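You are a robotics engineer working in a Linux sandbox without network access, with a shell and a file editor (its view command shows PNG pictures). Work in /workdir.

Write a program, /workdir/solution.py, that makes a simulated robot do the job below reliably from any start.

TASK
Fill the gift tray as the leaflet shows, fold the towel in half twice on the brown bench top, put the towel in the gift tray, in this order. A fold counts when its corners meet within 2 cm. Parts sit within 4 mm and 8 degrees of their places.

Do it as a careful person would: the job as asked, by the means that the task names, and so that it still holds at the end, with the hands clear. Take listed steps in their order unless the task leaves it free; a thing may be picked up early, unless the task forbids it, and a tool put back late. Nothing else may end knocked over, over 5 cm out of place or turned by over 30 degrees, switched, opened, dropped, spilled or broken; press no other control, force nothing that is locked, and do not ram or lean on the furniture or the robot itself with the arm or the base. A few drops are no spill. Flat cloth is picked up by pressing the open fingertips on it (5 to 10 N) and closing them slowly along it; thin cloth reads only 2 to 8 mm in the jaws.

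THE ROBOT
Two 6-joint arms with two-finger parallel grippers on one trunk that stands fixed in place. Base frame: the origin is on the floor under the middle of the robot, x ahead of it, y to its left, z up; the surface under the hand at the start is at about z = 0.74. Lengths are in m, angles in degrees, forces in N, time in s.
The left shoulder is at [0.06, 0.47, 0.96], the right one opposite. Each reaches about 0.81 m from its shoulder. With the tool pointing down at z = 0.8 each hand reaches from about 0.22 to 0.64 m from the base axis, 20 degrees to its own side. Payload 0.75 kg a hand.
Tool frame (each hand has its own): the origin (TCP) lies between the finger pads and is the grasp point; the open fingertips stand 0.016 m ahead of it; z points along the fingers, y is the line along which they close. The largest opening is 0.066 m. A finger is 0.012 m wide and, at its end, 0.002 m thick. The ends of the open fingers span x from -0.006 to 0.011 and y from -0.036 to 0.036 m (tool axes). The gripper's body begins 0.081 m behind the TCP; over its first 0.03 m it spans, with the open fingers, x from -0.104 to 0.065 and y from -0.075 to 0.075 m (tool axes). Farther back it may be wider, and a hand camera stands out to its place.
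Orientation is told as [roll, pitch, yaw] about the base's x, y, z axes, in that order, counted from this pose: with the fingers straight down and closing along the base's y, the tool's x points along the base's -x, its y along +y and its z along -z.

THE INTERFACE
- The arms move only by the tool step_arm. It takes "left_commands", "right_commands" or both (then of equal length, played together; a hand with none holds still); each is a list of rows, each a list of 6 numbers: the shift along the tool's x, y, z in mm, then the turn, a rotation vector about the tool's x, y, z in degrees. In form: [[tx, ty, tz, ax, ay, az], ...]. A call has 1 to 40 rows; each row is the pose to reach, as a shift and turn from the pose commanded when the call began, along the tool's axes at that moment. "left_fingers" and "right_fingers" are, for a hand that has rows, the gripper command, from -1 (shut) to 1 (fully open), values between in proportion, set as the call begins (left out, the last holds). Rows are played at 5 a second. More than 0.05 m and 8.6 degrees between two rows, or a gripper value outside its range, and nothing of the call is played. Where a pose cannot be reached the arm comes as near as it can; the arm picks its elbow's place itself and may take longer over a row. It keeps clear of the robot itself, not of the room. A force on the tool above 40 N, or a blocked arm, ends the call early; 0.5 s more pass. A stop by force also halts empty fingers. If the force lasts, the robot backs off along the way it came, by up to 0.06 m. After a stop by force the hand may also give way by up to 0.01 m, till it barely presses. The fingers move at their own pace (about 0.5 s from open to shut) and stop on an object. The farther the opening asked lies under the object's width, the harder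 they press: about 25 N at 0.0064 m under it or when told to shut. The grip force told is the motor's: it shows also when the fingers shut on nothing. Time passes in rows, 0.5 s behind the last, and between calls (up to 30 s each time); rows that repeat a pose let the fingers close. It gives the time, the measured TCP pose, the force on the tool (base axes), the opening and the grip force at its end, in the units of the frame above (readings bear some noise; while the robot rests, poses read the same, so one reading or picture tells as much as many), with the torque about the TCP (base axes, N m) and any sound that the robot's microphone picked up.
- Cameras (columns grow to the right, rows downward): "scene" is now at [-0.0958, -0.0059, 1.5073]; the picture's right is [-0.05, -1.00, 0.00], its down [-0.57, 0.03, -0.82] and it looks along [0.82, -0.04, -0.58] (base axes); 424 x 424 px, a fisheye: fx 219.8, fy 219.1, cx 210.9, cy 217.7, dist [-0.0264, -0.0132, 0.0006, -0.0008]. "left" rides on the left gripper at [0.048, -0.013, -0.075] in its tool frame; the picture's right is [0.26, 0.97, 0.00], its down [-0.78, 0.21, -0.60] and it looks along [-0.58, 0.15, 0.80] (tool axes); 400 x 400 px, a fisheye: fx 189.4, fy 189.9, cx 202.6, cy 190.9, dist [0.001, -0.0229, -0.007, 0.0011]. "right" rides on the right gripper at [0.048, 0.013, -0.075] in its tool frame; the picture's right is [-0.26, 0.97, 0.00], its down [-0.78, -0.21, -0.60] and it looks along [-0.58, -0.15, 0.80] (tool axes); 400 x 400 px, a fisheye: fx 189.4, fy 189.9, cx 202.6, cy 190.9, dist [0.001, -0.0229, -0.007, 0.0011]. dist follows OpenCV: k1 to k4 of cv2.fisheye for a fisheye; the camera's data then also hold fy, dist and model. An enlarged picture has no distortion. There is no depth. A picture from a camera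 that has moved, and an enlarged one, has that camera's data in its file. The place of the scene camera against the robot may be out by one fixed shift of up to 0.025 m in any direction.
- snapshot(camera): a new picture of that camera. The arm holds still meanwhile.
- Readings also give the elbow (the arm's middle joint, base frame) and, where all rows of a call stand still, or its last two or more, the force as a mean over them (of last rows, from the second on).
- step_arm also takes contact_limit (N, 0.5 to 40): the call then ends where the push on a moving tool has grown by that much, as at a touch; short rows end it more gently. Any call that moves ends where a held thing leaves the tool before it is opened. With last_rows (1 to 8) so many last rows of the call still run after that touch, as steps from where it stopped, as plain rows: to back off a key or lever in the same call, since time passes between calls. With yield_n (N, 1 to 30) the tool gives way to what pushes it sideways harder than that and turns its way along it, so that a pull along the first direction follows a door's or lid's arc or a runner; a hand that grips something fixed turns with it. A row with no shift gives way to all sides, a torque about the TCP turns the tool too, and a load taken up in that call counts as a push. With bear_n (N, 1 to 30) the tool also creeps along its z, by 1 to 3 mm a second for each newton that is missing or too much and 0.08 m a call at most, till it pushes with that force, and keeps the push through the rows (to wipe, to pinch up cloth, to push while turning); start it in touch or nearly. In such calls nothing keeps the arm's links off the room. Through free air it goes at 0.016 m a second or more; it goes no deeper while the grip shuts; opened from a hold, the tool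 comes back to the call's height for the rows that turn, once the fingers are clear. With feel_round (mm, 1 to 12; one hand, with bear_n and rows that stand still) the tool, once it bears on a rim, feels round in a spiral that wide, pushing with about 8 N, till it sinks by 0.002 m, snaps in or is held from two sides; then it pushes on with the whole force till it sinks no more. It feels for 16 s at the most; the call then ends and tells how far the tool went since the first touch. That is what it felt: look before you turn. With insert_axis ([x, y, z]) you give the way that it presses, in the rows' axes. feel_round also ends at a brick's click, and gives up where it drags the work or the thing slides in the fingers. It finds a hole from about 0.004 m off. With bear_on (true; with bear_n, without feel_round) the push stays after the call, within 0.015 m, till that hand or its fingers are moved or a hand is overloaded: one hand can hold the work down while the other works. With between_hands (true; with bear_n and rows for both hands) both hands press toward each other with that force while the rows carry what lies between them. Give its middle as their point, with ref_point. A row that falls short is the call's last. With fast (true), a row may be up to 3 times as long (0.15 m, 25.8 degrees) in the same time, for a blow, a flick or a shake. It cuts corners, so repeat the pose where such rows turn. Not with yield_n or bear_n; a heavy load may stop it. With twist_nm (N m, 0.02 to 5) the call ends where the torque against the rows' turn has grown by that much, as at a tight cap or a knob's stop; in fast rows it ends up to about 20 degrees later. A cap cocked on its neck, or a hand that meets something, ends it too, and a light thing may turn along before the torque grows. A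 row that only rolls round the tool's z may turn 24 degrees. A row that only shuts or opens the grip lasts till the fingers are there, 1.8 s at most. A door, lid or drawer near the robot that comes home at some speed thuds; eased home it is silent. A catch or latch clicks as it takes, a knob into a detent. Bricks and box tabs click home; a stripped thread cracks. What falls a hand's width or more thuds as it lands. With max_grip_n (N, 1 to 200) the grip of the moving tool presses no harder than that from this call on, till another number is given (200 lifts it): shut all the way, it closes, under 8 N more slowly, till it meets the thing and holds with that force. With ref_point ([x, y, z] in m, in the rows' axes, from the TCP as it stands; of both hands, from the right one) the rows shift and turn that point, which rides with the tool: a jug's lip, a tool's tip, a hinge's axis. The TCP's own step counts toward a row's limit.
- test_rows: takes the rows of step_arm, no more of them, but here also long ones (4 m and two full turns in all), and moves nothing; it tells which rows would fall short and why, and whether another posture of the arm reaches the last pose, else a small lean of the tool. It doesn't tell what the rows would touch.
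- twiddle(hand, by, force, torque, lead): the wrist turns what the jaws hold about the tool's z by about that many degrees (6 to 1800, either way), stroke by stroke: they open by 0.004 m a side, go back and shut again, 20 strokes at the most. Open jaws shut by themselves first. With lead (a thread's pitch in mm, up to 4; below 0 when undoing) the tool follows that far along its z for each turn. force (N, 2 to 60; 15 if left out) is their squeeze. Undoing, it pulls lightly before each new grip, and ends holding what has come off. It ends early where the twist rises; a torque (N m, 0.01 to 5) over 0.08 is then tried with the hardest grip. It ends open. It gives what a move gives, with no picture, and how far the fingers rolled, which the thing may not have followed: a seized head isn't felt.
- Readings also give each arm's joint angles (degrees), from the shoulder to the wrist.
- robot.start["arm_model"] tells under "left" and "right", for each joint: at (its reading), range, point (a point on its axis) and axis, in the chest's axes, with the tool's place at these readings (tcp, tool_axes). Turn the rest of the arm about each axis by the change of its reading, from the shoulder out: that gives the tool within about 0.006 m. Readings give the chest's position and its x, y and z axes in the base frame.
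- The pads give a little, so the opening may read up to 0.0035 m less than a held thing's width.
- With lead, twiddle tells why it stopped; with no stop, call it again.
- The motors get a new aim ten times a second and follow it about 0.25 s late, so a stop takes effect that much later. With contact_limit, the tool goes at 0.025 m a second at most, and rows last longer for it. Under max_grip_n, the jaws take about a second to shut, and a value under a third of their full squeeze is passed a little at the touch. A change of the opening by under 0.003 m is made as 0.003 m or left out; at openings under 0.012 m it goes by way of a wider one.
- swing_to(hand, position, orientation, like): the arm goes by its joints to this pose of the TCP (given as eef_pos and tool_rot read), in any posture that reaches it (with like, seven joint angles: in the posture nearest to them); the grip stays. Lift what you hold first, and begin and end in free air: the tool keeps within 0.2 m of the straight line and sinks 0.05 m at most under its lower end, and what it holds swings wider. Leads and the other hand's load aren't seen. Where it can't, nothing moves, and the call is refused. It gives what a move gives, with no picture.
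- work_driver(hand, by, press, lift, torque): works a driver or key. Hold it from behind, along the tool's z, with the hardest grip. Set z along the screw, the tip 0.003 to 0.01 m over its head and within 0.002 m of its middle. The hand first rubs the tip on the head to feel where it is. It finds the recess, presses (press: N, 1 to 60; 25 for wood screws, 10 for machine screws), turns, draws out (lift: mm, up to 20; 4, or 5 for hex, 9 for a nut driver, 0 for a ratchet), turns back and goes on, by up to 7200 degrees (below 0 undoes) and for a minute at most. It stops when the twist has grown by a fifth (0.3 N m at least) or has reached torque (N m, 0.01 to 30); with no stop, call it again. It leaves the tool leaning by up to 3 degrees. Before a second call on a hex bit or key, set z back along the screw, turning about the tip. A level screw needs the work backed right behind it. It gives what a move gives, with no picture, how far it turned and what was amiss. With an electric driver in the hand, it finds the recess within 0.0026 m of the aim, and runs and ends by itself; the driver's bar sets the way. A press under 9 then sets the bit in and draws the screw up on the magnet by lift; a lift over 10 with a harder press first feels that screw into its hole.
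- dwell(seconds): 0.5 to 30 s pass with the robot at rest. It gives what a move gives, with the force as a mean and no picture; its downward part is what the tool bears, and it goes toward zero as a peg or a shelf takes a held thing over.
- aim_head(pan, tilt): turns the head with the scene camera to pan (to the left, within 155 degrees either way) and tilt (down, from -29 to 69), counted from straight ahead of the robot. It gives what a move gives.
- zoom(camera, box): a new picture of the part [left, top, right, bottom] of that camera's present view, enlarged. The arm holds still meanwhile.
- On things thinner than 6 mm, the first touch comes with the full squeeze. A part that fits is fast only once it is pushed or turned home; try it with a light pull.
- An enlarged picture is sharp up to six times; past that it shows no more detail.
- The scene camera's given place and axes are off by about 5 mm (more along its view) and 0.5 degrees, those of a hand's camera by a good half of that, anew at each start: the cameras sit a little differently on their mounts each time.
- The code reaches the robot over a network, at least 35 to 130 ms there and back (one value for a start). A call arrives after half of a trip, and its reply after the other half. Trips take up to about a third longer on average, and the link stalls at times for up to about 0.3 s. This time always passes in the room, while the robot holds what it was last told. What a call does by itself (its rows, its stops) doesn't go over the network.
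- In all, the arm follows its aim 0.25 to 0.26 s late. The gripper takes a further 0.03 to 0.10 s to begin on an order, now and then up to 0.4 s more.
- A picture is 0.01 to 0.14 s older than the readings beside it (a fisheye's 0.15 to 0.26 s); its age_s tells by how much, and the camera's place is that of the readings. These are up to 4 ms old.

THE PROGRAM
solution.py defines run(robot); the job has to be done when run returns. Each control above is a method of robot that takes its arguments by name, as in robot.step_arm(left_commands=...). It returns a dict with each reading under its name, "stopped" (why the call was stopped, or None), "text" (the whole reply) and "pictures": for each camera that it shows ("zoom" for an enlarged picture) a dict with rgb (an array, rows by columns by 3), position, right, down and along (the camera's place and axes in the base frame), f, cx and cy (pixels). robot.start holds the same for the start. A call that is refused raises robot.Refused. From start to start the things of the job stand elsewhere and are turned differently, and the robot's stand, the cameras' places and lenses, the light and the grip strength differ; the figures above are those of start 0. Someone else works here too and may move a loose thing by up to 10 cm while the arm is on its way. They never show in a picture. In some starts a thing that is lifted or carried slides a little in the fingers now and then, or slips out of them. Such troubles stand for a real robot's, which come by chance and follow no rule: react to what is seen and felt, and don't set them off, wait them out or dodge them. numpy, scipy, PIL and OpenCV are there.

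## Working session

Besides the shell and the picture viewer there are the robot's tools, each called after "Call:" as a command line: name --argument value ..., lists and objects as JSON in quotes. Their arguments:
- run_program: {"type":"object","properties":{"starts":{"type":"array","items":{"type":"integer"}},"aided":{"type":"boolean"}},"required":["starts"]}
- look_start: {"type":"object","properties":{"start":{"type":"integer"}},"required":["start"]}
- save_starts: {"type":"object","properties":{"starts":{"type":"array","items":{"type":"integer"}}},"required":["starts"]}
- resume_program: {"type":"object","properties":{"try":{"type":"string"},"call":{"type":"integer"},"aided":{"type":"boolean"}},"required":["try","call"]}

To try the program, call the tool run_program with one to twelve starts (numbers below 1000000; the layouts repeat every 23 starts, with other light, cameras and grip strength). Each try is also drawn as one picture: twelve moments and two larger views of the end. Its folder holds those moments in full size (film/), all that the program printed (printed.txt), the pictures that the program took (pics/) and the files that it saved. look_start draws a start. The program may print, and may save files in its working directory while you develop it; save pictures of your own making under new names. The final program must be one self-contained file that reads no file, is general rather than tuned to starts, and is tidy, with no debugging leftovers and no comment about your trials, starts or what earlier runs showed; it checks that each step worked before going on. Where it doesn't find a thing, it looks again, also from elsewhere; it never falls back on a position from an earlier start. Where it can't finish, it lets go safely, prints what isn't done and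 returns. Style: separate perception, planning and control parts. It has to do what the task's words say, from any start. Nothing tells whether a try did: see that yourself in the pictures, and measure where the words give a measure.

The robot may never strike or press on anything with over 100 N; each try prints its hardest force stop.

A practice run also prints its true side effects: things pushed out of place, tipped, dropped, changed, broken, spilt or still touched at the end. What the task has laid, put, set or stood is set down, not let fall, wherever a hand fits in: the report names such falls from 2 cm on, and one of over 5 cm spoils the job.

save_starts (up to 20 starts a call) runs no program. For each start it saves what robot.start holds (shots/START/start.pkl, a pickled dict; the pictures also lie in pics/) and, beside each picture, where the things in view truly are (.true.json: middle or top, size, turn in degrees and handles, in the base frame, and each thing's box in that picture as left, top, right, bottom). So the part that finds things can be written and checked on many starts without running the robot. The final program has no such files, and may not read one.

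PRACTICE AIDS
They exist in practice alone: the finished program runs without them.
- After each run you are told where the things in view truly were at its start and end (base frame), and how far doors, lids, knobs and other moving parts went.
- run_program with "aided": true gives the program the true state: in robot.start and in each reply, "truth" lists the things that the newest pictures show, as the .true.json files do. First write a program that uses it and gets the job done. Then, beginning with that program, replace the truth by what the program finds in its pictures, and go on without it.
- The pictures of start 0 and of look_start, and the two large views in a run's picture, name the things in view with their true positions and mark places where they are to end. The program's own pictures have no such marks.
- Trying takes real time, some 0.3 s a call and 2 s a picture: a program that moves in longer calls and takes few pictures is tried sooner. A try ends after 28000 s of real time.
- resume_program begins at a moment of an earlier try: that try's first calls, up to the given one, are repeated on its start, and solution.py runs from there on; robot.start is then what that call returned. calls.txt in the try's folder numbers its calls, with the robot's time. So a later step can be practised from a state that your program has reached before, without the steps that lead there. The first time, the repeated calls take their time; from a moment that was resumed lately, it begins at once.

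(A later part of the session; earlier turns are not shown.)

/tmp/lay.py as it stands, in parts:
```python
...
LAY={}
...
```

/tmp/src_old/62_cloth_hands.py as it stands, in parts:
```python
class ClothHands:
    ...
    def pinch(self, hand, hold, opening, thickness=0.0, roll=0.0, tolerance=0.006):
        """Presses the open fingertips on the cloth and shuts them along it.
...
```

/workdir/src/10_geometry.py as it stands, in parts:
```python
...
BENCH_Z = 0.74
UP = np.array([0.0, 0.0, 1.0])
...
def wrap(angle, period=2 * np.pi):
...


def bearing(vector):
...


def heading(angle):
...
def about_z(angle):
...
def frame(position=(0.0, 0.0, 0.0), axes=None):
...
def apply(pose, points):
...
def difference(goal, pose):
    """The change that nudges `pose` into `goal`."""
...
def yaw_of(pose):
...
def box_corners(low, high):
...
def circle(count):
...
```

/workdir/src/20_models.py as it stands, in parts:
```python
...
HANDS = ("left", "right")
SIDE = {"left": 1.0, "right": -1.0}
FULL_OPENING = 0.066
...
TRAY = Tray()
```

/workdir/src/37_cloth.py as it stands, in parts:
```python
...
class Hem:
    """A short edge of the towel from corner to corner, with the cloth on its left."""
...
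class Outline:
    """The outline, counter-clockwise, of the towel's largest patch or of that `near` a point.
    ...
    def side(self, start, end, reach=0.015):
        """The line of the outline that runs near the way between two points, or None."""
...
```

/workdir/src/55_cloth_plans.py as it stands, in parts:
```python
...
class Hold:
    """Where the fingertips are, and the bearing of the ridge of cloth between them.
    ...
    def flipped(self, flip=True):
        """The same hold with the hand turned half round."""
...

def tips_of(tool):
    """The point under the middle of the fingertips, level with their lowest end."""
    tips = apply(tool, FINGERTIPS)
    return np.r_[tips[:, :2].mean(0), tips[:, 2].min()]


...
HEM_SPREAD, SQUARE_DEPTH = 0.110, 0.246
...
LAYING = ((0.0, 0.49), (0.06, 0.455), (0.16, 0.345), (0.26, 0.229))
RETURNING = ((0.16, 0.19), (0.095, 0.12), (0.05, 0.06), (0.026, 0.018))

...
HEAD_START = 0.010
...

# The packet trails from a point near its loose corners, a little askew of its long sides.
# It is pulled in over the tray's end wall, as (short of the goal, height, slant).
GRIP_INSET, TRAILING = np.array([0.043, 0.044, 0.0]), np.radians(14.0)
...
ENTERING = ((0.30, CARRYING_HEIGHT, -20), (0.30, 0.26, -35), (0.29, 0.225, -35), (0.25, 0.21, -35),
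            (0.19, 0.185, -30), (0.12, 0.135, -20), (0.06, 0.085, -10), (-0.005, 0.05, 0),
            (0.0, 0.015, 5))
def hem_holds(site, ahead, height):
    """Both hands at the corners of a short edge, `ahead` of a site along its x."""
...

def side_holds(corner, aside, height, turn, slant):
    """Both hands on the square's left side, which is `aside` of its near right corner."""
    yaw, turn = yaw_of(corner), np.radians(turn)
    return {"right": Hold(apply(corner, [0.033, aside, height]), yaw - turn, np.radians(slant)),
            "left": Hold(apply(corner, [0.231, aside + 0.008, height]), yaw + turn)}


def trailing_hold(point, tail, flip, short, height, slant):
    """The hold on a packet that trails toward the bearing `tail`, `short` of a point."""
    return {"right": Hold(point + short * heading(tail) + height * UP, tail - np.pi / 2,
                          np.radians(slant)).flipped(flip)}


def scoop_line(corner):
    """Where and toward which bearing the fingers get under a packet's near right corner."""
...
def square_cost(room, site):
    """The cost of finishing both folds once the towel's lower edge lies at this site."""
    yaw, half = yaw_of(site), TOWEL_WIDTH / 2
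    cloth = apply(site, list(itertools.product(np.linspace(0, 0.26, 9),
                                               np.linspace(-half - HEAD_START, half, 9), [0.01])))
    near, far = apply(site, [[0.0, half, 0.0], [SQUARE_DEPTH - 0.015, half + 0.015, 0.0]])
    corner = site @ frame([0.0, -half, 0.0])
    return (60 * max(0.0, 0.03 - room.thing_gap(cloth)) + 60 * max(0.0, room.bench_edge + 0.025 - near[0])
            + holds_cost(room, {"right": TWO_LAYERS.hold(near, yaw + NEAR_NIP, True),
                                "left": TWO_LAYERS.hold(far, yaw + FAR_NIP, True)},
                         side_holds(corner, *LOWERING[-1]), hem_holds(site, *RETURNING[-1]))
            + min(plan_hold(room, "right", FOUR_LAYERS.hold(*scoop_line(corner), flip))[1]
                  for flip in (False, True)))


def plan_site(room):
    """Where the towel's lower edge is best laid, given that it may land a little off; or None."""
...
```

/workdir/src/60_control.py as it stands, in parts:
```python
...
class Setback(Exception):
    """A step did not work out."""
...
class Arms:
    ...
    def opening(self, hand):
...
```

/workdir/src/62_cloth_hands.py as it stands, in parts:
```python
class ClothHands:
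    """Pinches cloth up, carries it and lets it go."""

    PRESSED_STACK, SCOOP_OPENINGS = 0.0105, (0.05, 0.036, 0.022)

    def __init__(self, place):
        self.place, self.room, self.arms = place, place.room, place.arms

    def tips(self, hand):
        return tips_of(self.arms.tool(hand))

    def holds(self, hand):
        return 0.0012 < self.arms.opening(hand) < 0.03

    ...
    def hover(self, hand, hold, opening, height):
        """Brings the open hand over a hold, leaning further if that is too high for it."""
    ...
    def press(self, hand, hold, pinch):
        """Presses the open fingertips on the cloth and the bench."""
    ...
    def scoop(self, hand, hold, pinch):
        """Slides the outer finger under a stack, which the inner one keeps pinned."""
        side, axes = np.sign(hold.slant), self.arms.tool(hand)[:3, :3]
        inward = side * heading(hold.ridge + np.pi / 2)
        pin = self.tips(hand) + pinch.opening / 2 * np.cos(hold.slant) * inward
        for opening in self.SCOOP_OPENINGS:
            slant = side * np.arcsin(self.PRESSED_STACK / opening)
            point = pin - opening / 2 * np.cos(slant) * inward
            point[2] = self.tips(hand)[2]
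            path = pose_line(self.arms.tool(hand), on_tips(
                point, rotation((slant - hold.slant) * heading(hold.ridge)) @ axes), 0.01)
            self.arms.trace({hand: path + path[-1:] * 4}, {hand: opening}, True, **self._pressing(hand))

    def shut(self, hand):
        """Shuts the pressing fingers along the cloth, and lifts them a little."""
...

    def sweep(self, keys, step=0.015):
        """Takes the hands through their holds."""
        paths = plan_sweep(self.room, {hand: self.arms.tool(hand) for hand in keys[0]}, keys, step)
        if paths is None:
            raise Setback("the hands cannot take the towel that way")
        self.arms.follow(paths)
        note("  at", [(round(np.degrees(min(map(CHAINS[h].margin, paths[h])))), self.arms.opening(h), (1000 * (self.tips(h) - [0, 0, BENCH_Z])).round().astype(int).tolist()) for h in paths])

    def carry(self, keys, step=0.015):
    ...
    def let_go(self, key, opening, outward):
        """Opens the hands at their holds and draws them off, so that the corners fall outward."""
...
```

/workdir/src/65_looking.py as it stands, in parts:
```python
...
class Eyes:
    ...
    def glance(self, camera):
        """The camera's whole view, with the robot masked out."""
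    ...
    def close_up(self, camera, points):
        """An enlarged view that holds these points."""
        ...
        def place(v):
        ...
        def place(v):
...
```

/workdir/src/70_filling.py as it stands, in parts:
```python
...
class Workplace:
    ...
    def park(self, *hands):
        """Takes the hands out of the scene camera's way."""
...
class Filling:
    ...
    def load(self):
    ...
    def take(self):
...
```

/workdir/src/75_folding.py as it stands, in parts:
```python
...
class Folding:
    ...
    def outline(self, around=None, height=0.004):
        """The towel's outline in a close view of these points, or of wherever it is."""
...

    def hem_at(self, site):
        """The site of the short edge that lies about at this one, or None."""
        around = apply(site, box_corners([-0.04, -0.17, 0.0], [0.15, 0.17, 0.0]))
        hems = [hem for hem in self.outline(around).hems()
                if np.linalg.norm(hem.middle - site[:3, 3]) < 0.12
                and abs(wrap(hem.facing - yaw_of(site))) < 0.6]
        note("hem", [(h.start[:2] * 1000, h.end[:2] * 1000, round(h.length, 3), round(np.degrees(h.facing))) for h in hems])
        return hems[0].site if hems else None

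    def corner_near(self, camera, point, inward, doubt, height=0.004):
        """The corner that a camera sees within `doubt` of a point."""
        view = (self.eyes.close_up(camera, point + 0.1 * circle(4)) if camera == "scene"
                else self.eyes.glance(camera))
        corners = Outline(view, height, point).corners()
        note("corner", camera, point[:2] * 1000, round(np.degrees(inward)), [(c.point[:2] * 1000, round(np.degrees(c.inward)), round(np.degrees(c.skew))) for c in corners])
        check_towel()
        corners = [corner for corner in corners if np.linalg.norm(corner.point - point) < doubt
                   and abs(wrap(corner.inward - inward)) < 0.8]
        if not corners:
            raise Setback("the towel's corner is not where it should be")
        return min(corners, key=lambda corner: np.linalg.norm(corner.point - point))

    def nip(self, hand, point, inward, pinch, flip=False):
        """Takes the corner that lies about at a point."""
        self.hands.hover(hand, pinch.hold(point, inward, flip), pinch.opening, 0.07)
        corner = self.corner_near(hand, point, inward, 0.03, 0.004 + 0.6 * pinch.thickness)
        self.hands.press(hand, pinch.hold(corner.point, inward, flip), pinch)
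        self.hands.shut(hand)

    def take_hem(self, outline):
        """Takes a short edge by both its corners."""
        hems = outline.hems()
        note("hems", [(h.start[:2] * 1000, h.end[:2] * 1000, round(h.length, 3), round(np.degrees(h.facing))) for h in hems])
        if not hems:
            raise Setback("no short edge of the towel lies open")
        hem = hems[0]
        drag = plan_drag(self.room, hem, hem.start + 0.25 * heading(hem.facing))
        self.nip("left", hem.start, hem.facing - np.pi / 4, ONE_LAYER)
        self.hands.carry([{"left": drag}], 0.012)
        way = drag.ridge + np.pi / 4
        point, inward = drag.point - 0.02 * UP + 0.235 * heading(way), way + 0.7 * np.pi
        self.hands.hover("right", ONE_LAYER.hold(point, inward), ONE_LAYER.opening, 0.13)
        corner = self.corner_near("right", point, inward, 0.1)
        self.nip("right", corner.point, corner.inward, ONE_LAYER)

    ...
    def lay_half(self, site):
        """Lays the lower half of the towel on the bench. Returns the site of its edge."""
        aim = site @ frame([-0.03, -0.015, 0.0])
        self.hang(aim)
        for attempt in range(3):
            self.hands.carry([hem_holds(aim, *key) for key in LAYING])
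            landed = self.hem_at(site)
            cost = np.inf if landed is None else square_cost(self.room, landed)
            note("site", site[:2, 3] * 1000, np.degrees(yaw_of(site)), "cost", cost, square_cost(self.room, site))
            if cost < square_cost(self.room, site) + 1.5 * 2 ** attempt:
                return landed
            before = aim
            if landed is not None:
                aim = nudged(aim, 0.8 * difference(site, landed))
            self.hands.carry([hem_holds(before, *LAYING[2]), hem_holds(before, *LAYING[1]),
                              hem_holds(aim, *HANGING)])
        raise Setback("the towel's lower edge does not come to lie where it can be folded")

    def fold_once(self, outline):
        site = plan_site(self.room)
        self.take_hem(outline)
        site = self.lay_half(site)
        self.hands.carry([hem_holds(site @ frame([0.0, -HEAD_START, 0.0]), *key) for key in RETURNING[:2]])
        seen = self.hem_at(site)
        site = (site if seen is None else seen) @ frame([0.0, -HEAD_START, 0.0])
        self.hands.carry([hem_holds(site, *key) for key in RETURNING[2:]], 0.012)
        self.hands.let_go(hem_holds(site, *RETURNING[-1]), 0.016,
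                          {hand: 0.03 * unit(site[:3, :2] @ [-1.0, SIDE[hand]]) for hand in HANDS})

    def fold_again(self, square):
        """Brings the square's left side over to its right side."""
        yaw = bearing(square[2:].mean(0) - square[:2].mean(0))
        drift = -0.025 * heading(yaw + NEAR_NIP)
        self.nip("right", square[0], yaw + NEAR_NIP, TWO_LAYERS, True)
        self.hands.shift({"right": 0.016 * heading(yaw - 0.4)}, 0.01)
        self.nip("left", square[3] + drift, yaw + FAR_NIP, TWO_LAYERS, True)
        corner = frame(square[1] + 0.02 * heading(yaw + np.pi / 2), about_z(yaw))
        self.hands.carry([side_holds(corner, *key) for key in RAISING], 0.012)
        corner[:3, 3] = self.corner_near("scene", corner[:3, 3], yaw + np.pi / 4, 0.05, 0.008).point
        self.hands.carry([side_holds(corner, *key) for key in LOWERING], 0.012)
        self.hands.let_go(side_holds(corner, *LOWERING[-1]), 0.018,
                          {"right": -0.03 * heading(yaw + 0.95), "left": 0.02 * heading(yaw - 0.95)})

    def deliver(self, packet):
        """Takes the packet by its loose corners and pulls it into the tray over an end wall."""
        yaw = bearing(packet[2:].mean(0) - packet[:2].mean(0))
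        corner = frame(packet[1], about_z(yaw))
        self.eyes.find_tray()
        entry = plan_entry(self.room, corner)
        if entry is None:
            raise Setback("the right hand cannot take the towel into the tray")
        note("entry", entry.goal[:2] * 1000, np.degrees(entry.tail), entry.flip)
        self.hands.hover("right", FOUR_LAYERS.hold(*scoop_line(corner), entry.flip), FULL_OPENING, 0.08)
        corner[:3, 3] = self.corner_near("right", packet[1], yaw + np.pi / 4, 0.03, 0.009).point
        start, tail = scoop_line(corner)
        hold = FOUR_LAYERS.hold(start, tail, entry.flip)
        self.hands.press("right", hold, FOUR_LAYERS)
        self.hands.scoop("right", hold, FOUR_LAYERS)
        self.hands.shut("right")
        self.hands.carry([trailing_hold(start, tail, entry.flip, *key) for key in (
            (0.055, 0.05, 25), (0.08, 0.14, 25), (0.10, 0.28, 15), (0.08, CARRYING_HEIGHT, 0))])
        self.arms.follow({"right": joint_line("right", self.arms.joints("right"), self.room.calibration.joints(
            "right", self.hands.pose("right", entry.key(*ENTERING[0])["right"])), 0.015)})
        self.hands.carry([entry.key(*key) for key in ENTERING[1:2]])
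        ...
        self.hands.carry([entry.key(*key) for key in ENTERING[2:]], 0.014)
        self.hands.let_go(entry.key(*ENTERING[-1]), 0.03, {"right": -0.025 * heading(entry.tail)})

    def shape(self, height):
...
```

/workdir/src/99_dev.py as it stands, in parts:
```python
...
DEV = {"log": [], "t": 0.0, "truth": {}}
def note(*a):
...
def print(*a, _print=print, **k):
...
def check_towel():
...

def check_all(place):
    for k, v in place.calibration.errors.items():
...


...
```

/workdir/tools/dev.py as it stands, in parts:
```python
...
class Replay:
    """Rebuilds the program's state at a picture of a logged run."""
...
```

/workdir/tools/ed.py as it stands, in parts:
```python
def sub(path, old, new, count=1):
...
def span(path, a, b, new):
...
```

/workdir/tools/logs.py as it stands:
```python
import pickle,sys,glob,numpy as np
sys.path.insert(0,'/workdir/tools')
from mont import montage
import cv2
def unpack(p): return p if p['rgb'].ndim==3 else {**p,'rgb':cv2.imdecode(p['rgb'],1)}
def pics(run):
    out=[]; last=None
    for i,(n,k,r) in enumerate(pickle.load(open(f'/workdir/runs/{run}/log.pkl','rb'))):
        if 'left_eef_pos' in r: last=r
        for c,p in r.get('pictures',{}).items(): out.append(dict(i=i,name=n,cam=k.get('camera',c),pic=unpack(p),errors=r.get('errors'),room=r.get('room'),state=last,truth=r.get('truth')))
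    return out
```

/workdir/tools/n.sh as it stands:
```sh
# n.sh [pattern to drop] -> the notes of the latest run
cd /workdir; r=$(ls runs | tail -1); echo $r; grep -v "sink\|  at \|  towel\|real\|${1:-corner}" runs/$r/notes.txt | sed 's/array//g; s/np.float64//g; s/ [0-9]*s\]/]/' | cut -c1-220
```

```bash
cd /workdir; cat src/50_planning.py | sed -n 1,150p; cat tools/mkres.py tools/seq.py
```

```text
# ======================================================================================
# Planning: free space, grasps and paths
# ======================================================================================

GRIP_POINT = np.array([0.003, 0.0, 0.004])
AMPLE = 0.085
ROW_STEP, ROW_TURN = 0.03, np.radians(7.0)
PARKED = {hand: frame([0.28, 0.62 * SIDE[hand], 1.06], TOOL_DOWN) for hand in HANDS}


class Room:
    """What stands on the bench, and how far an arm stays from it."""

    def __init__(self, calibration):
        self.calibration = calibration
        self.poses, self.bench_edge = {}, 0.2

    def changed(self, poses):
        """This room with some things moved, or gone where their pose is None."""
        room = copy.copy(self)
        room.poses = {thing: pose for thing, pose in {**self.poses, **poses}.items()
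                      if pose is not None}
        return room

    def gap(self, points, without=()):
        """The least distance from the things, the bench, the robot's stand and the next table."""
        x, y, z = points.T
        return min(self.thing_gap(points, without), z.min() - BENCH_Z,
                   np.maximum(x - 0.17, z - 0.80).min(), np.maximum(y + 0.72, z - 0.95).min())

    def thing_gap(self, points, without=()):
        """The least distance of the points from the things on the bench, AMPLE at the most."""
        gap = AMPLE
        for thing, pose in self.poses.items():
            if thing in without:
                continue
            low, high = apply(pose, thing.bounds).min(0), apply(pose, thing.bounds).max(0)
            near = points[np.all((points > low - AMPLE) & (points < high + AMPLE), axis=1)]
            if len(near):
                gap = min(gap, thing.distance(apply(inverse(pose), near)).min())
        return float(gap)

    def reach(self, hand, tool):
        """How far the joints stay from their limits at this tool pose, in radians."""
        return CHAINS[hand].margin(self.calibration.joints(hand, tool))

    def arm_gap(self, hand, joints, shape, without=()):
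        """The gap of an arm whose tool carries the points `shape`."""
        elbow, wrist, _ = CHAINS[hand].links(joints)
        tool = self.calibration.tool(hand, joints)
        spine = np.vstack([between(elbow, wrist, 6), between(wrist, apply(tool, [0, 0, -0.12]), 3)])
        return min(self.gap(apply(tool, shape), without), self.gap(spine, without) - WRIST_RADIUS)


def eased(count):
    """Shares of a way for `count` rows that start and end gently."""
    share = np.arange(1, count + 1) / count
    return share - 0.6 * np.sin(2 * np.pi * share) / (2 * np.pi)


def joint_line(hand, start, end, step=ROW_STEP):
    """Rows of joint angles that sweep from one posture to another."""
    poses = [CHAINS[hand].forward(start + share * (end - start)) for share in np.linspace(0, 1, 9)]
    moves = np.array([difference(b, a) for a, b in itertools.pairwise(poses)])
    count = 8 * 1.6 * max(np.linalg.norm(moves[:, :3], axis=1).max() / (1.4 * step),
                          np.linalg.norm(moves[:, 3:], axis=1).max() / ROW_TURN)
    return [start + share * (end - start) for share in eased(max(1, int(np.ceil(count))))]


def pose_line(start, end, step=ROW_STEP):
    """Tool poses along the straight line from one to another."""
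    change = difference(end, start)
    count = 1.6 * max(np.linalg.norm(change[:3]) / (1.4 * step), np.linalg.norm(change[3:]) / ROW_TURN)
    return [nudged(start, share * change) for share in eased(max(1, int(np.ceil(count))))]


def plan_travel(room, hand, start, end, shape, without=()):
    """Rows of joint angles from one posture to another that keep clear of things, or None."""
    chain = CHAINS[hand]

    def raised(joints, lift, pull):
        pose = chain.forward(joints)
        inward = unit((chain.shoulder - pose[:3, 3]) * [1.0, 1.0, 0.0])
        return chain.limited(chain.backward(shifted(pose, lift * UP + pull * inward)))

    def gap(joints):
        return room.arm_gap(hand, joints, shape, without)

    level = max(chain.forward(start)[2, 3], chain.forward(end)[2, 3])
    ends = gap(start), gap(end)
    best, best_lack = None, 0.008
    for lift, pull in ((None, 0.0), (0.0, 0.0), (0.04, 0.0), (0.08, 0.0), (0.08, 0.06),
                       (0.13, 0.03), (0.13, 0.12), (0.2, 0.1)):
        vias = [] if lift is None else [
            raised(joints, level + lift - chain.forward(joints)[2, 3], pull)
            for joints in (start, end)]
        rows = [row for a, b in itertools.pairwise([start, *vias, end])
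                for row in joint_line(hand, a, b)]
        tips = np.array([chain.forward(row)[:3, 3] for row in rows])
        wanted = np.min([np.full(len(rows), 0.03)] + [
            least - 0.001 + 0.15 * np.linalg.norm(tips - chain.forward(joints)[:3, 3], axis=1)
            for least, joints in zip(ends, (start, end))], axis=0)
        lack = max(need - gap(row) for need, row in zip(wanted, rows))
        if lack <= 0:
            return rows
        if lack < best_lack:
            best, best_lack = rows, lack
    return best


def plan_tray_views(room, hand, tray):
    """Tool poses, as different as may be, from which a hand's camera sees the tray."""
    middle = apply(tray, TRAY.middle)
    toward = bearing(middle - CHAINS[hand].shoulder)
    mount = room.calibration.mount(hand)
    sight = unit([-0.35, 0.08 * SIDE[hand], 0.93])
    wishes = ((0, 0, 0), (0, 5, 85), (0, 5, -85), (40, 30, -30), (-40, 30, 30), (0, 35, 0))
    if hand == "left":
        wishes = ((0, 30, 0), (0, 45, 60), (0, 45, -60), (-25, 20, 10))
    poses = []
    for swing, tilt, spin in np.radians(wishes):
        for distance, lean in itertools.product((0.27, 0.32, 0.38, 0.45, 0.53), (0.0, 0.2, 0.4)):
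            axes = tool_axes(toward + swing, tilt + lean, spin)
            pose = frame(middle - axes @ (distance * sight + mount[:3, 3]), axes)
            joints = room.calibration.joints(hand, pose)
            if room.reach(hand, pose) > 0.1 and room.arm_gap(
                    hand, joints, gripper_points(FULL_OPENING)) > 0.039:
                poses.append(pose)
                break
    return poses


@dataclass
class Transfer:
    """One way to carry a part. `grip` is the tool's pose in its frame as the jaws close."""
    part: Part
    hand: str
    grip: np.ndarray
    goal: np.ndarray
    cost: float
    final: bool = False


# The jaws' play on each side and the least gap from other things, when taking and when releasing.
TAKING, RELEASING = (0.010, 0.006), (0.0035, 0.003)
RELEASE_HEIGHT = 0.002


# mkres.py run:call ... -> src/98_resume.py with the program's state at these calls
import sys,pickle,base64,zlib
exec(open('/workdir/tools/dev.py').read())
S={}
for a in sys.argv[1:]:
    run,call=a.split(':'); L=pickle.load(open(f'/workdir/runs/{run}/log.pkl','rb'))
    base=L[0][2].get('base')
    i=int(call)-(base['call'] if base else 0); r={}
    for e in L[:i+1]: r.update(e[2])
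    mounts=base['mounts'] if base else {h:inverse(read_pose(L[0][2],h))@reported_pose(L[0][2]['pictures'][h]) for h in HANDS}
    if base: bal=base['balances']
    else: R=Replay(run); bal=R.bal
    S[(r['time_s'],tuple(r['left_eef_pos']))]=dict(errors=r['errors'],room=r['room'],mounts=mounts,balances=bal,call=int(call),command=r.get('command'),extra=r.get('extra'))
open('/workdir/src/98_resume.py','w').write('\n\nimport base64, pickle\nRESUME = pickle.loads(base64.b64decode(%r))\n'%base64.b64encode(pickle.dumps(S)).decode())
print(list(S))
# seq.py run cam cols scale [first last]: montage of a run's pictures
import sys; sys.path.insert(0,'/workdir/tools')
from logs import *
run,cam,cols,size=sys.argv[1],sys.argv[2],int(sys.argv[3]),int(sys.argv[4])
sel=[int(x) for x in sys.argv[5].split(',')] if len(sys.argv)>5 and ',' in sys.argv[5] else None
a,b=(int(sys.argv[5]),int(sys.argv[6])) if len(sys.argv)>6 else (0,9999)
ims=[]
for p in pics(run):
    kind='zoom' if p['name']=='zoom' else 'snap'
    if (sel and p['i'] in sel) or (not sel and a<=p['i']<=b and p['i']>4*(a==0) and (cam=='all' or cam==kind or cam==p['cam'] or cam=='hands' and p['cam']!='scene')):
        im=p['pic']['rgb'][...,::-1].astype(np.float32); im=np.clip(im*min(3,235/np.percentile(im[60:340,60:340],97)),0,255).astype(np.uint8)
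        im=cv2.resize(im,(size,size*im.shape[0]//im.shape[1]),interpolation=cv2.INTER_AREA if size<im.shape[1] else cv2.INTER_CUBIC); cv2.putText(im,str(p['i']),(3,16),0,0.6,(0,255,255),2); ims.append(im)
montage(ims,'/workdir/view/a.png',cols)
```

```bash
cd /workdir; cat tools/lay.py; cat exp/s3.py exp/slib.py | head -90; cat exp/u1.py
```

```text
exec(open('/workdir/tools/dev.py').read())
L=pickle.load(open('/workdir/tools/layouts.pkl','rb'))
def px(p): return (int((0.3-p[1])*270),int((0.9-p[0])*270))
def base(k):
    l=L[k]; im=np.full((230,290,3),255,np.uint8)
    cv2.line(im,px([l['edge'],.3]),px([l['edge'],-.75]),(120,120,120),1)
    cv2.line(im,px([.17,.3]),px([.17,-.75]),(0,0,0),1)
    t=l['tray']
    poly=lambda pts,c,w=1: cv2.polylines(im,[np.array([px(p) for p in pts])],True,c,w,cv2.LINE_AA)
    poly(apply(t,[[-.125,-.16,0],[.125,-.16,0],[.125,.16,0],[-.125,.16,0]]),(0,0,220))
    for p in PARTS: cv2.circle(im,px((t@TRAY.seat(p))[:3,3]),int(p.cloud[:,2].max()*60),(160,0,160),-1)
    if l['leaflet'] is not None: poly(apply(l['leaflet'],LEAFLET.bounds[[0,1,3,2]]),(0,140,0))
    cv2.circle(im,px([.06,-.47]),4,(0,0,0),-1); cv2.ellipse(im,px([.06,-.47]),(int(.58*270),)*2,0,180,360,(200,200,200))
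    site=frame([.334,.048,0],about_z(np.radians(20))); poly(apply(site,[[0,-.126,0],[.25,-.126,0],[.25,0.005,0],[0,0.005,0]]),(220,160,0))
    cv2.putText(im,str(k),(3,16),0,0.6,(0,0,0),2)
    return im,poly
if __name__=='__main__':
    montage([base(k)[0] for k in sorted(L)],'/workdir/view/a.png',6)


def experiment(place):
    f = Folding(place)
    q = f.outline(height=0.012).quadrangle()
    long = bearing(q[2:].mean(0) - q[:2].mean(0))
    rel("start", long)
    corner = C().mean(0) * [1, 1, 0] + BENCH_Z * UP
    yaw = long + rad(SKEW)
    upper = corner + ALONG * heading(long) + ASIDE * heading(long + np.pi / 2)
    mid = upper - 0.047 * heading(yaw)
    spin = SPIN
    lean = scoop(f, "right", mid, yaw, spin, height=HEIGHT, openings=OPENINGS)
    tray = f.room.poses[TRAY]
    bay = apply(tray, TRAY.BAY) * [1, 1, 0] + BENCH_Z * UP
    way = max((yaw_of(tray) + np.pi / 2, yaw_of(tray) - np.pi / 2), key=lambda a: END * heading(a) @ (bay - CHAINS["right"].shoulder))
    tail = way + rad(SKEW)
    final = bay + (-0.125 + ALONG) * heading(way) + (-0.066 + ASIDE + 0.008) * heading(way + np.pi / 2)
    note("bay", bay * 1000, np.degrees(way), final * 1000)
    def key(origin, yaw, ahead, height, lean):
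        return jaw_pose(origin + ahead * heading(yaw) + height * UP, yaw, lean, 0.0, spin)
    go(f, "right", [key(mid, yaw, 0.05, 0.04, lean), key(mid, yaw, 0.08, 0.14, lean), key(mid, yaw, 0.12, 0.30, lean)])
    box = (bay - [0.22, 0.15, 0], bay + [0.2, 0.15, 0.1])
    rows = joint_line("right", f.arms.joints("right"), f.room.calibration.joints("right", key(final, tail, KEYS[0][0][0], 0.31, rad(KEYS[0][0][2]))), 0.015)
    f.arms.follow({"right": rows})
    for keys in KEYS:
        go(f, "right", [key(final, tail, a, h, rad(l)) for a, h, l in keys])
        peek(f, "lay", box)
    f.eyes.glance("right")
    f.arms.grip({"right": 0.03}, 4)
    peek(f, "open", box)
    go(f, "right", [key(final, tail, a, h, rad(l)) for a, h, l in OUT], 0.01)
    f.eyes.glance("right")
    place.park("right")
    peek(f, "off", box)
    rel("end", way)
rad = np.radians
BOX = ((0.24, -0.1, 0.74), (0.56, 0.13, 0.80))


def C():
    return np.array(DEV["truth"]["towel"]["own_corners"])


def peek(f, tag="", box=BOX, hand="right"):
    f.eyes.close_up("scene", box_corners(*box))
    c = C()
    note(tag, (c * 1000 - [0, 0, 740]).round().astype(int).tolist(), "tips", (1000 * (f.hands.tips(hand) - [0, 0, BENCH_Z])).round().astype(int).tolist(), f.arms.opening(hand))


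def jaw_pose(low, yaw, lean, opening, spin):
    axes = tool_axes(yaw, lean, spin)
    tip = min((axes @ [0.003, side * opening / 2, 0.017] for side in (-1, 1)), key=lambda tip: tip[2])
    return frame(low - tip, axes)


def rel(tag, yaw):
    c = C()
    d = (c - c[1]) @ about_z(yaw) * 1000
    note("   ", tag, "rel to c2", d.round().astype(int).tolist())
    check_folds()


def scoop(f, hand, mid, yaw, spin, depth=0.047, height=0.017, openings=(0.052, 0.040, 0.032)):
    ax = heading(yaw)
    def pose(opening, h=height, z=0.0):
        lean = np.arcsin(h / opening)
        return jaw_pose(mid + (depth - opening * np.cos(lean)) * ax + z * UP, yaw, lean, opening, spin)
    def low():
        t, o = f.arms.tool(hand), f.arms.opening(hand)
        return min(apply(t, [[0.003, side * o / 2, 0.017] for side in (-1, 1)])[:, 2]) - BENCH_Z
    first = pose(0.066, height + 0.003)
    reach = [round(np.degrees(f.room.reach(hand, pose(o)))) for o in (0.066, *openings)]
    note("reach", reach)
    assert min(reach) > 2
    f.place.travel(hand, shifted(first, 0.08 * UP), 0.066)
    f.arms.sink(hand, first, (0.05, 0.03, 0.01))
    def pressing():
        return dict(bear_n=7, insert_axis=(f.arms.tool(hand)[:3, :3].T @ -UP).tolist())
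    f.arms.grip({hand: 0.066}, 8, **pressing())
    for opening in openings:
        path = pose_line(f.arms.tool(hand), pose(opening, z=low()), 0.01)
        f.arms.trace({hand: path + path[-1:] * 4}, {hand: opening}, touching=True, **pressing())
        note("low", 1000 * low(), f.arms.push(hand))
        f.eyes.glance(hand)
    f.arms.grip({hand: 0.0}, 6, max_grip_n=40, **pressing())
    peek(f, "shut", hand=hand)
    f.eyes.glance(hand)
    return np.arcsin(height / openings[-1])



def experiment(place):
    Folding(place).run()
```

```bash
cd /workdir; cp -r src src_bak_ctx7; cat > /tmp/e.py <<'EOF'
exec(open('/workdir/tools/ed.py').read())
F='55_cloth_plans.py'
span(F,'@dataclass\nclass Pinch:','def tips_of','''@dataclass
class Pinch:
    """A way to take a corner: one finger comes down `depth` inside it, the other outside.

    The inner finger stands higher by `rise`. Where there are `scooping` openings, it stays in
    place and pins a stack of the height `pinned` while the outer finger slides under it.
    """
    depth: float
    opening: float
    thickness: float
    rise: float
    scooping: tuple = ()
    pinned: float = 0.0

    def hold(self, corner, inward, flip=False):
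        return Hold(corner + (self.depth - self.opening / 2) * heading(inward) + self.rise / 2 * UP,
                    inward - np.pi / 2, np.arcsin(self.rise / self.opening), True).flipped(flip)


ONE_LAYER = Pinch(depth=0.034, opening=0.046, thickness=0.0, rise=0.0032)
CREASE = Pinch(depth=0.040, opening=0.054, thickness=0.006, rise=0.0038)
TWO_LAYERS = Pinch(depth=0.036, opening=0.050, thickness=0.006, rise=0.0045,
                   scooping=(0.036, 0.024, 0.013), pinned=0.0045)
FOUR_LAYERS = Pinch(depth=0.050, opening=0.066, thickness=0.008, rise=0.0135,
                    scooping=(0.05, 0.036, 0.022), pinned=0.0105)


''')
span(F,'RETURNING = ','# The packet trails','''RETURNING = ((0.17, 0.195), (0.10, 0.12), (0.05, 0.06), (0.025, 0.02))

# Each hand lands this far to the left of its lower corner. The second fold holds the inner
# layer back and pushes it out, so the first lays that layer a little ahead and to the right.
LANDING = {"left": -0.019, "right": 0.014}

# The second fold, as (aside, height, turn, slant) from the square's right side.
RAISING = ((0.19, 0.05, -35, 0), (0.16, 0.085, -18, 10), (0.12, 0.10, 0, 25))
LOWERING = ((0.08, 0.085, 15, 35), (0.045, 0.055, 30, 35), (0.02, 0.024, 40, 30))
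NEAR_NIP, FAR_NIP = np.radians(-45.0), np.radians(-135.0)

''')
span(F,'def side_holds','def trailing_hold','''def landing_holds(hem, ahead, height):
    """Each hand `ahead` of its corner of a short edge that lies on the bench."""
    return {hand: dataclasses.replace(hold, point=corner + about_z(hem.facing) @ [ahead, LANDING[hand], height])
            for (hand, hold), corner in zip(hem_holds(hem.site, ahead, height).items(), (hem.start, hem.end))}


def side_holds(corner, aside, height, turn, slant):
    """Both hands on the square's left side, which is `aside` of its near right corner."""
    yaw, turn = yaw_of(corner), np.radians(turn)
    return {"right": Hold(apply(corner, [0.026, aside, height]), yaw - turn, np.radians(slant)),
            "left": Hold(apply(corner, [0.231, aside + 0.004, height]), yaw + turn)}


''')
sub(F,'np.linspace(-half - HEAD_START, half, 9)','np.linspace(-half - 0.01, half, 9)')
sub(F,'[SQUARE_DEPTH - 0.015, half + 0.015, 0.0]','[SQUARE_DEPTH - 0.007, half + 0.01, 0.0]')
sub(F,'"left": TWO_LAYERS.hold(far','"left": CREASE.hold(far')
F='62_cloth_hands.py'
sub(F,'    PRESSED_STACK, SCOOP_OPENINGS = 0.0105, (0.05, 0.036, 0.022)\n\n','')
sub(F,'for opening in self.SCOOP_OPENINGS:','for opening in pinch.scooping:')
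sub(F,'self.PRESSED_STACK','pinch.pinned')
F='75_folding.py'
span(F,'    def hem_at','    def take_hem','''    def hem_at(self, site):
        """The short edge that lies about at a site, or None."""
        around = apply(site, box_corners([-0.04, -0.17, 0.0], [0.15, 0.17, 0.0]))
        hems = [hem for hem in self.outline(around).hems()
                if np.linalg.norm(hem.middle - site[:3, 3]) < 0.12
                and abs(wrap(hem.facing - yaw_of(site))) < 0.6]
        note("hem", [(h.start[:2] * 1000, h.end[:2] * 1000, round(h.length, 3), round(np.degrees(h.facing))) for h in hems])
        return hems[0] if hems else None

    def corner_near(self, camera, point, inward, doubt, height=0.004):
        """The corner that a camera sees within `doubt` of a point, or None."""
        view = (self.eyes.close_up(camera, point + 0.1 * circle(4)) if camera == "scene"
                else self.eyes.glance(camera))
        corners = Outline(view, height, point).corners()
        note("corner", camera, point[:2] * 1000, round(np.degrees(inward)), [(c.point[:2] * 1000, round(np.degrees(c.inward)), round(np.degrees(c.skew))) for c in corners])
        check_towel()
        return min((corner for corner in corners if np.linalg.norm(corner.point - point) < doubt
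                    and abs(wrap(corner.inward - inward)) < 0.8),
                   key=lambda corner: np.linalg.norm(corner.point - point), default=None)

    def refined(self, camera, point, inward, doubt, height=0.004):
        """The place of a corner as a camera sees it, or else as it is known."""
        corner = self.corner_near(camera, point, inward, doubt, height)
        return point if corner is None else corner.point

    def approach(self, hand, point, inward, pinch, flip, height=0.07, doubt=0.03):
        """Brings a hand over the corner that lies about at a point. Returns that corner."""
        self.hands.hover(hand, pinch.hold(point, inward, flip), pinch.opening, height)
        corner = self.corner_near(hand, point, inward, doubt, 0.004 + 0.6 * pinch.thickness)
        if corner is None:
            raise Setback("the towel's corner is not where it should be")
        return corner

    def nip(self, hand, point, inward, pinch, flip=False):
        """Takes the corner that lies about at a point."""
        corner = self.approach(hand, point, inward, pinch, flip)
        self.hands.take(hand, pinch.hold(corner.point, inward, flip), pinch)

''')
sub(F,'''        self.hands.hover("right", ONE_LAYER.hold(point, inward), ONE_LAYER.opening, 0.13)
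        corner = self.corner_near("right", point, inward, 0.1)
''','''        corner = self.approach("right", point, inward, ONE_LAYER, False, 0.13, 0.1)
''')
sub(F,'Returns the site of its edge.','Returns its short edge.')
sub(F,'square_cost(self.room, landed)','square_cost(self.room, landed.site)')
sub(F,'difference(site, landed)','difference(site, landed.site)')
span(F,'    def fold_once','    def deliver','''    def fold_once(self, outline):
        """Lays half of the towel down and brings the other short edge onto its short edge."""
        site = plan_site(self.room)
        self.take_hem(outline)
        hem = self.lay_half(site)
        self.hands.carry([landing_holds(hem, *key) for key in RETURNING[:2]])
        hem = Hem(*(self.refined(hand, corner, hem.facing - SIDE[hand] * np.pi / 4, 0.025)
                    for hand, corner in zip(HANDS, (hem.start, hem.end))))
        self.hands.carry([landing_holds(hem, *key) for key in RETURNING[2:]], 0.012)
        stat(self, "land1", hem.facing)
        self.hands.let_go(landing_holds(hem, *RETURNING[-1]), 0.016,
                          {hand: 0.03 * heading(hem.facing + SIDE[hand] * 0.75 * np.pi) for hand in HANDS})

    def fold_again(self, square):
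        """Brings the square's left side over to its right side."""
        yaw = bearing(square[2:].mean(0) - square[:2].mean(0))
        stat(self, "square", yaw)
        self.nip("right", square[0], yaw + NEAR_NIP, TWO_LAYERS, True)
        self.nip("left", square[3], yaw + FAR_NIP, CREASE, True)
        stat(self, "nipped", yaw)
        corner = frame(square[1] + 0.012 * heading(yaw + 2.0), about_z(yaw))
        self.hands.carry([side_holds(corner, *key) for key in RAISING], 0.012)
        for camera in ("scene", "right"):
            corner[:3, 3] = self.refined(camera, corner[:3, 3], yaw + np.pi / 4, 0.035, 0.008)
        self.hands.carry([side_holds(corner, *key) for key in LOWERING], 0.012)
        stat(self, "land2", yaw)
        self.hands.let_go(side_holds(corner, *LOWERING[-1]), 0.018,
                          {"right": -0.025 * heading(yaw + 0.95), "left": 0.02 * heading(yaw - 0.95)})

''')
sub(F,'''        self.hands.hover("right", FOUR_LAYERS.hold(*scoop_line(corner), entry.flip), FULL_OPENING, 0.08)
        corner[:3, 3] = self.corner_near("right", packet[1], yaw + np.pi / 4, 0.03, 0.009).point
        start, tail = scoop_line(corner)
        hold = FOUR_LAYERS.hold(start, tail, entry.flip)
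        self.hands.press("right", hold, FOUR_LAYERS)
        self.hands.scoop("right", hold, FOUR_LAYERS)
        self.hands.shut("right")
''','''        stat(self, "packet", yaw)
        self.hands.hover("right", FOUR_LAYERS.hold(*scoop_line(corner), entry.flip), FULL_OPENING, 0.08)
        corner[:3, 3] = self.refined("right", packet[1], yaw + np.pi / 4, 0.03, 0.009)
        start, tail = scoop_line(corner)
        self.hands.take("right", FOUR_LAYERS.hold(start, tail, entry.flip), FOUR_LAYERS)
        stat(self, "scooped", yaw)
''')
sub(F,'''        self.hands.let_go(entry.key(*ENTERING[-1]), 0.03, {"right": -0.025 * heading(entry.tail)})
''','''        stat(self, "land3", entry.tail - TRAILING)
        self.hands.let_go(entry.key(*ENTERING[-1]), 0.03, {"right": -0.025 * heading(entry.tail)})
        self.place.park("right")
        stat(self, "end", entry.tail - TRAILING)
''')
F='62_cloth_hands.py'
sub(F,'    def sweep(self','''    def take(self, hand, hold, pinch):
        self.press(hand, hold, pinch)
        self.scoop(hand, hold, pinch)
        self.shut(hand)

    def sweep(self''')
sub('99_dev.py','def check_all(place):','''def stat(f, tag, yaw):
    f.eyes.close_up("scene", f.eyes.around(TRAY, 0.05) if tag in ("land3", "end") else box_corners((0.24, -0.2, 0.74), (0.62, 0.25, 0.8)))
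    t = DEV["truth"].get("towel")
    if t:
        c = np.array(t["own_corners"]) - [0, 0, BENCH_Z]
        if "order" not in DEV and tag in ("land1", "square", "packet"):
            local = c @ about_z(yaw)
            if tag == "packet":
                DEV["order"] = list(np.argsort(c[:, 2])[[3, 0, 1, 2]])
            else:
                left, right = np.argsort(-local[:, 1]).reshape(2, 2)
                left, right = left[np.argsort(c[left, 2])], right[np.argsort(c[right, 2])]
                DEV["order"] = [left[0], right[0], right[1], left[1]]
        c = c[DEV.get("order", [0, 1, 2, 3])]
        mm = lambda v: (np.asarray(v) @ about_z(yaw) * 1000).round().astype(int).tolist()
        o = c[1] * [1, 1, 0]
        note("STAT", tag, round(np.degrees(yaw)), "c2", (c[1] * 1000).round().astype(int).tolist(), "c1", mm(c[0] - o), "c3", mm(c[2] - o), "c4", mm(c[3] - o), "tips", [mm(f.hands.tips(h) - o - BENCH_Z * UP) for h in HANDS if f.hands.tips(h)[2] < 0.95], [f.arms.opening(h) for h in HANDS],
             "gaps", [round(1000 * np.linalg.norm((c[a] - c[b])[:2])) for a, b in ((0, 3), (1, 2), (0, 1), (2, 3), (0, 2), (1, 3))])


def check_all(place):''')
EOF
python3 /tmp/e.py; grep -n "^HANDS\|^SIDE" src/*.py; sh build.sh exp/u1.py; cat > /tmp/t.py <<'EOF'
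exec(open('/workdir/tools/dev.py').read())
import time
L=pickle.load(open('/workdir/tools/layouts.pkl','rb'))
R=Replay('010_start2')
print([k for k in R.__dict__])
EOF
python3 /tmp/t.py; cat tools/dev.py | head -60
```

```text
src/20_models.py:7:HANDS = ("left", "right")
src/20_models.py:8:SIDE = {"left": 1.0, "right": -1.0}
2727 solution.py
['P', 'start', 'Refused', 'place', 'bal', 'p', 'view', 'truth']
import glob,sys,pickle,time,json
sys.path.insert(0,'/workdir/tools')
exec(''.join(open(f).read() for f in sorted(glob.glob('/workdir/src/*.py'))))
del print
def note(*a): print("    ",*[round(float(x),4) if isinstance(x,(float,np.floating)) else x for x in a])
from logs import pics
from mont import montage
np.set_printoptions(precision=1,suppress=True,linewidth=170)
NAMED={p.name:p for p in (*PARTS,LEAFLET)}; NAMED['tray']=TRAY
def true_pose(truth,name):
    for t in truth:
        if t['name']==name and 'centre' in t: return frame(t['centre'][:2]+[t['foot_top_z'][0]],about_z(np.radians(t['yaw'])))
def show(view,k=1.0,gain=110):
    im=np.clip(view.rgb[...,::-1]*gain*(0.5+0.5*view.open[...,None]),0,255).astype(np.uint8); return cv2.resize(im,None,fx=k,fy=k,interpolation=cv2.INTER_CUBIC)
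def dot(im,u,k,col,r=14):
    if np.all(np.abs(u)<3000): cv2.circle(im,tuple((((np.asarray(u)+.5)*k-.5)*16).astype(int)),r,col,-1,cv2.LINE_AA,4)
def draw(view,items,k=1.0,im=None):
    if im is None: im=show(view,k)
    for model,pose in items:
        e=model.edges(apply(inverse(pose),view.eye)); sc=min(2,np.sqrt(view.focal[0]/190))
        for u in view.project(apply(pose,e.points)): dot(im,u,k,(255,0,255))
        P,px,n,_=match_edges(view,model,pose,2.5*sc); u=view.project(apply(pose,P)) if len(P) else []
        for a,b,c in zip(u,px,n):
            dot(im,a,k,(0,255,0) if abs((a-b)@c)<.9*sc else (255,255,0))
    return im
class Replay:
    """Rebuilds the program's state at a picture of a logged run."""
    def __init__(s,run):
        s.P=pics(run); s.start={**s.P[0]['state'],'pictures':{p['cam']:p['pic'] for p in s.P if p['i']<=3*('base' in s.P[0]['state'])}}; s.Refused=Exception; s.place=Workplace(s)
        s.bal={}
        base=s.P[0]['state'].get('base')
        if base:
            s.place.calibration.mounts=base['mounts']; s.bal=dict(base['balances']); s.place.eyes.balances=dict(s.bal); return
        for p in s.P[3:]:
            if p['name']=='snapshot' and p['cam'] not in s.bal: s.at(p['i']); s.bal[p['cam']]=s.place.eyes.balances[p['cam']]=s.view.balance
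    def at(s,i):
        p=s.p=[p for p in s.P if p['i']==i][0]; pl=s.place
        pl.calibration.errors=p['errors']; pl.arms.readings=p['state']; pl.room.poses={NAMED[k]:v for k,v in p['room'].items() if k in NAMED}
        s.view=pl.eyes._view(p['cam'],p['pic']); s.truth={t['name']:t for t in p['truth'] or []}
        return s.view
    def true(s,part):
        t=s.truth[getattr(part,'name','gift tray')]; return frame(np.array(t['centre'])-part.middle,about_z(np.radians(t['yaw'])))
def plan_image(view,z=0.744,k=0.001,box=(0.15,0.75,-0.2,0.6)):
    xs=np.arange(box[1],box[0],-k); ys=np.arange(box[3],box[2],-k)
    g=np.stack(np.broadcast_arrays(xs[:,None],ys,z),-1)
    return sample(show(view),view.project(g)), lambda p: np.array([(box[3]-p[1])/k,(box[1]-p[0])/k])
class Shot:
    def __init__(s,k):
        s.start=pickle.load(open(f'/workdir/shots/{k}/start.pkl','rb')); s.Refused=Exception; s.place=Workplace(s)
        s.view=s.place.eyes._view('scene',s.start['pictures']['scene'])
        s.truth={t['name']:t for t in json.load(open(f'/workdir/shots/{k}/pics/000_scene.true.json'))['things']}
```

Call:
resume_program --try "010_start5" --call 297 --aided true

```text
start 5: the program ran to its end; ended at 745 s after 99 calls; force stops 0; side effects: none; picture: runs/064_start5/film.png
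truly, at the start (base frame, m): gift tray middle [0.513, -0.36, 0.76], turned -97.0 degrees; hair mask jar middle [0.302, -0.076, 0.765], turned 32.0 degrees; shampoo bar box middle [0.615, -0.071, 0.775], turned 171.0 degrees; hair oil bottle middle [0.308, 0.063, 0.785], turned -99.0 degrees; hair tie box middle [0.566, -0.183, 0.78], turned 177.0 degrees; hair mist bottle middle [0.558, -0.02, 0.789], turned -61.0 degrees; conditioner bottle middle [0.439, -0.046, 0.799], turned -15.0 degrees; towel middle [0.461, 0.293, 0.759], its own corners [[0.336, 0.363, 0.743], [0.461, 0.31, 0.743], [0.623, 0.232, 0.743], [0.39, 0.14, 0.743]], 35% lying open; brown bench top top [0.605, 0.02, 0.74], turned -90.0 degrees; gift tray top [0.509, -0.392, 0.744], turned -97.0 degrees
truly, at the end (base frame, m): gift tray middle [0.517, -0.358, 0.76], turned -97.0 degrees; hair mask jar middle [0.408, -0.254, 0.769], turned 24.0 degrees; shampoo bar box middle [0.462, -0.262, 0.779], turned 83.0 degrees; hair oil bottle middle [0.511, -0.268, 0.789], turned -165.0 degrees; hair tie box middle [0.558, -0.275, 0.784], turned -98.0 degrees; hair mist bottle middle [0.603, -0.279, 0.793], turned -68.0 degrees; conditioner bottle middle [0.654, -0.286, 0.803], turned -52.0 degrees; towel middle [0.53, -0.396, 0.757], its own corners [[0.651, -0.369, 0.766], [0.652, -0.351, 0.747], [0.663, -0.371, 0.751], [0.659, -0.338, 0.755]], 27% lying open; brown bench top top [0.605, 0.02, 0.74], turned -90.0 degrees; gift tray top [0.512, -0.39, 0.744], turned -97.0 degrees; sun fluid box middle [0.535, -0.82, 0.789], turned -75.0 degrees; wide lock lid middle [0.45, -0.895, 0.757], turned -99.0 degrees
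```

```bash
cd /workdir; sh tools/n.sh
```

```text
064_start5
[6] hems [(([392.8, 141.8]), ([627.9, 234.7]), 0.253, 112)]
[12]   pressed left 1.4351 [-0.6  1.8  0.2] tilt 3.989 reach 26.2695
[13]   pinched left 0.0031
[23]   pressed right -0.7296 [ 0.5 -0.6 -0. ] tilt 18.4224 reach 18.9307
[24]   pinched right 0.0025
[29] hem [(([314.3, 171. ]), ([416.9, -64.7]), 0.257, 24)]
[29] site [375.2  40. ] 26.0 cost 0.6988 0.5869
[34] STAT land1 23 c2 [414, -66, 3] c1 [-1, 255, 3] c3 [31, 8, 23] c4 [22, 232, 25] tips [[25, 235, 19], [32, 9, 20]] [0.0028, 0.0025] gaps [32, 32, 255, 224, 249, 233]
[39] SHAPE [298.8 176.2 410.5 -66.9 637.5  35.2 526.  266. ] [267.5 248.8 256.3 244.4]
[39]    GAPS 14 23 | 12 34 13 24 [10, 12, 255, 252, 243, 263] open 0.52 top 0.761
[40] STAT square 23 c2 [413, -66, 3] c1 [-6, 255, 3] c3 [-4, 11, 12] c4 [-11, 263, 9] tips [] [0.016, 0.0165] gaps [10, 12, 255, 252, 243, 263]
[47]   pressed right -5.8409 [ 6.1 -0.7  1.1] tilt 36.3188 reach 4.2733
[51]   pinched right 0.0045
[58]   pressed left -1.5767 [-2.2 -0.8  1.5] tilt 4.0353 reach 19.3931
[59]   pinched left 0.0067
[61] STAT nipped 23 c2 [403, -52, 3] c1 [26, 225, 16] c3 [-5, 12, 12] c4 [26, 228, 21] tips [[230, 237, 12], [31, 226, 12]] [0.0062, 0.0042] gaps [3, 13, 226, 218, 215, 229]
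[66] STAT land2 23 c2 [405, -54, 3] c1 [24, 17, 25] c3 [-6, 12, 11] c4 [27, 12, 27] tips [[234, 28, 23], [27, 16, 20]] [0.0056, 0.0042] gaps [6, 13, 29, 33, 30, 30]
[71] SHAPE [349.3  69.9 400.2 -66.2 635.2  20.5 595.4 147.6] [145.3 250.5 133.3 258.2]
[71]    GAPS 14 23 | 12 34 13 24 [29, 13, 12, 31, 12, 18] open 0.28 top 0.772
[73] entry [ 601.6 -379.4] 186.6075 True
[74] STAT packet 19 c2 [401, -54, 3] c1 [7, 10, 22] c3 [-6, 11, 9] c4 [1, -18, 11] tips [] [0.0176, 0.0182] gaps [29, 13, 12, 31, 12, 18]
[80]   pressed right 1.3377 [-0.6 -1.6 -0.6] tilt 12.1729 reach 19.2587
[84]   pinched right 0.0104
[86] STAT scooped 19 c2 [438, -22, 15] c1 [-9, -1, 48] c3 [-5, 6, 23] c4 [-10, -24, 55] tips [[3, 11, 16]] [0.0176, 0.0095] gaps [23, 8, 9, 30, 8, 26]
[93] STAT land3 173 c2 [604, -368, 23] c1 [14, -1, 54] c3 [0, 11, 30] c4 [15, -17, 65] tips [[-2, 12, 19]] [0.0176, 0.009] gaps [16, 11, 14, 32, 19, 23]
[97] STAT end 173 c2 [652, -351, 7] c1 [-1, 18, 26] c3 [-13, 18, 11] c4 [-5, -14, 15] tips [] [0.0176, 0.03] gaps [32, 23, 18, 33, 12, 15]
[99] SHAPE [ 428.4 -316.1  392.5 -443.7  661.1 -481.1  669.  -337.7] [132.6 271.2 143.7 241.6]
[99]    GAPS 14 23 | 12 34 13 24 [32, 23, 18, 33, 12, 15] open 0.27 top 0.785
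```

```bash
cd /workdir; python3 tools/seq.py 064_start5 all 3 420 31,32,34,40,66,74
```

```text
(no output)
```

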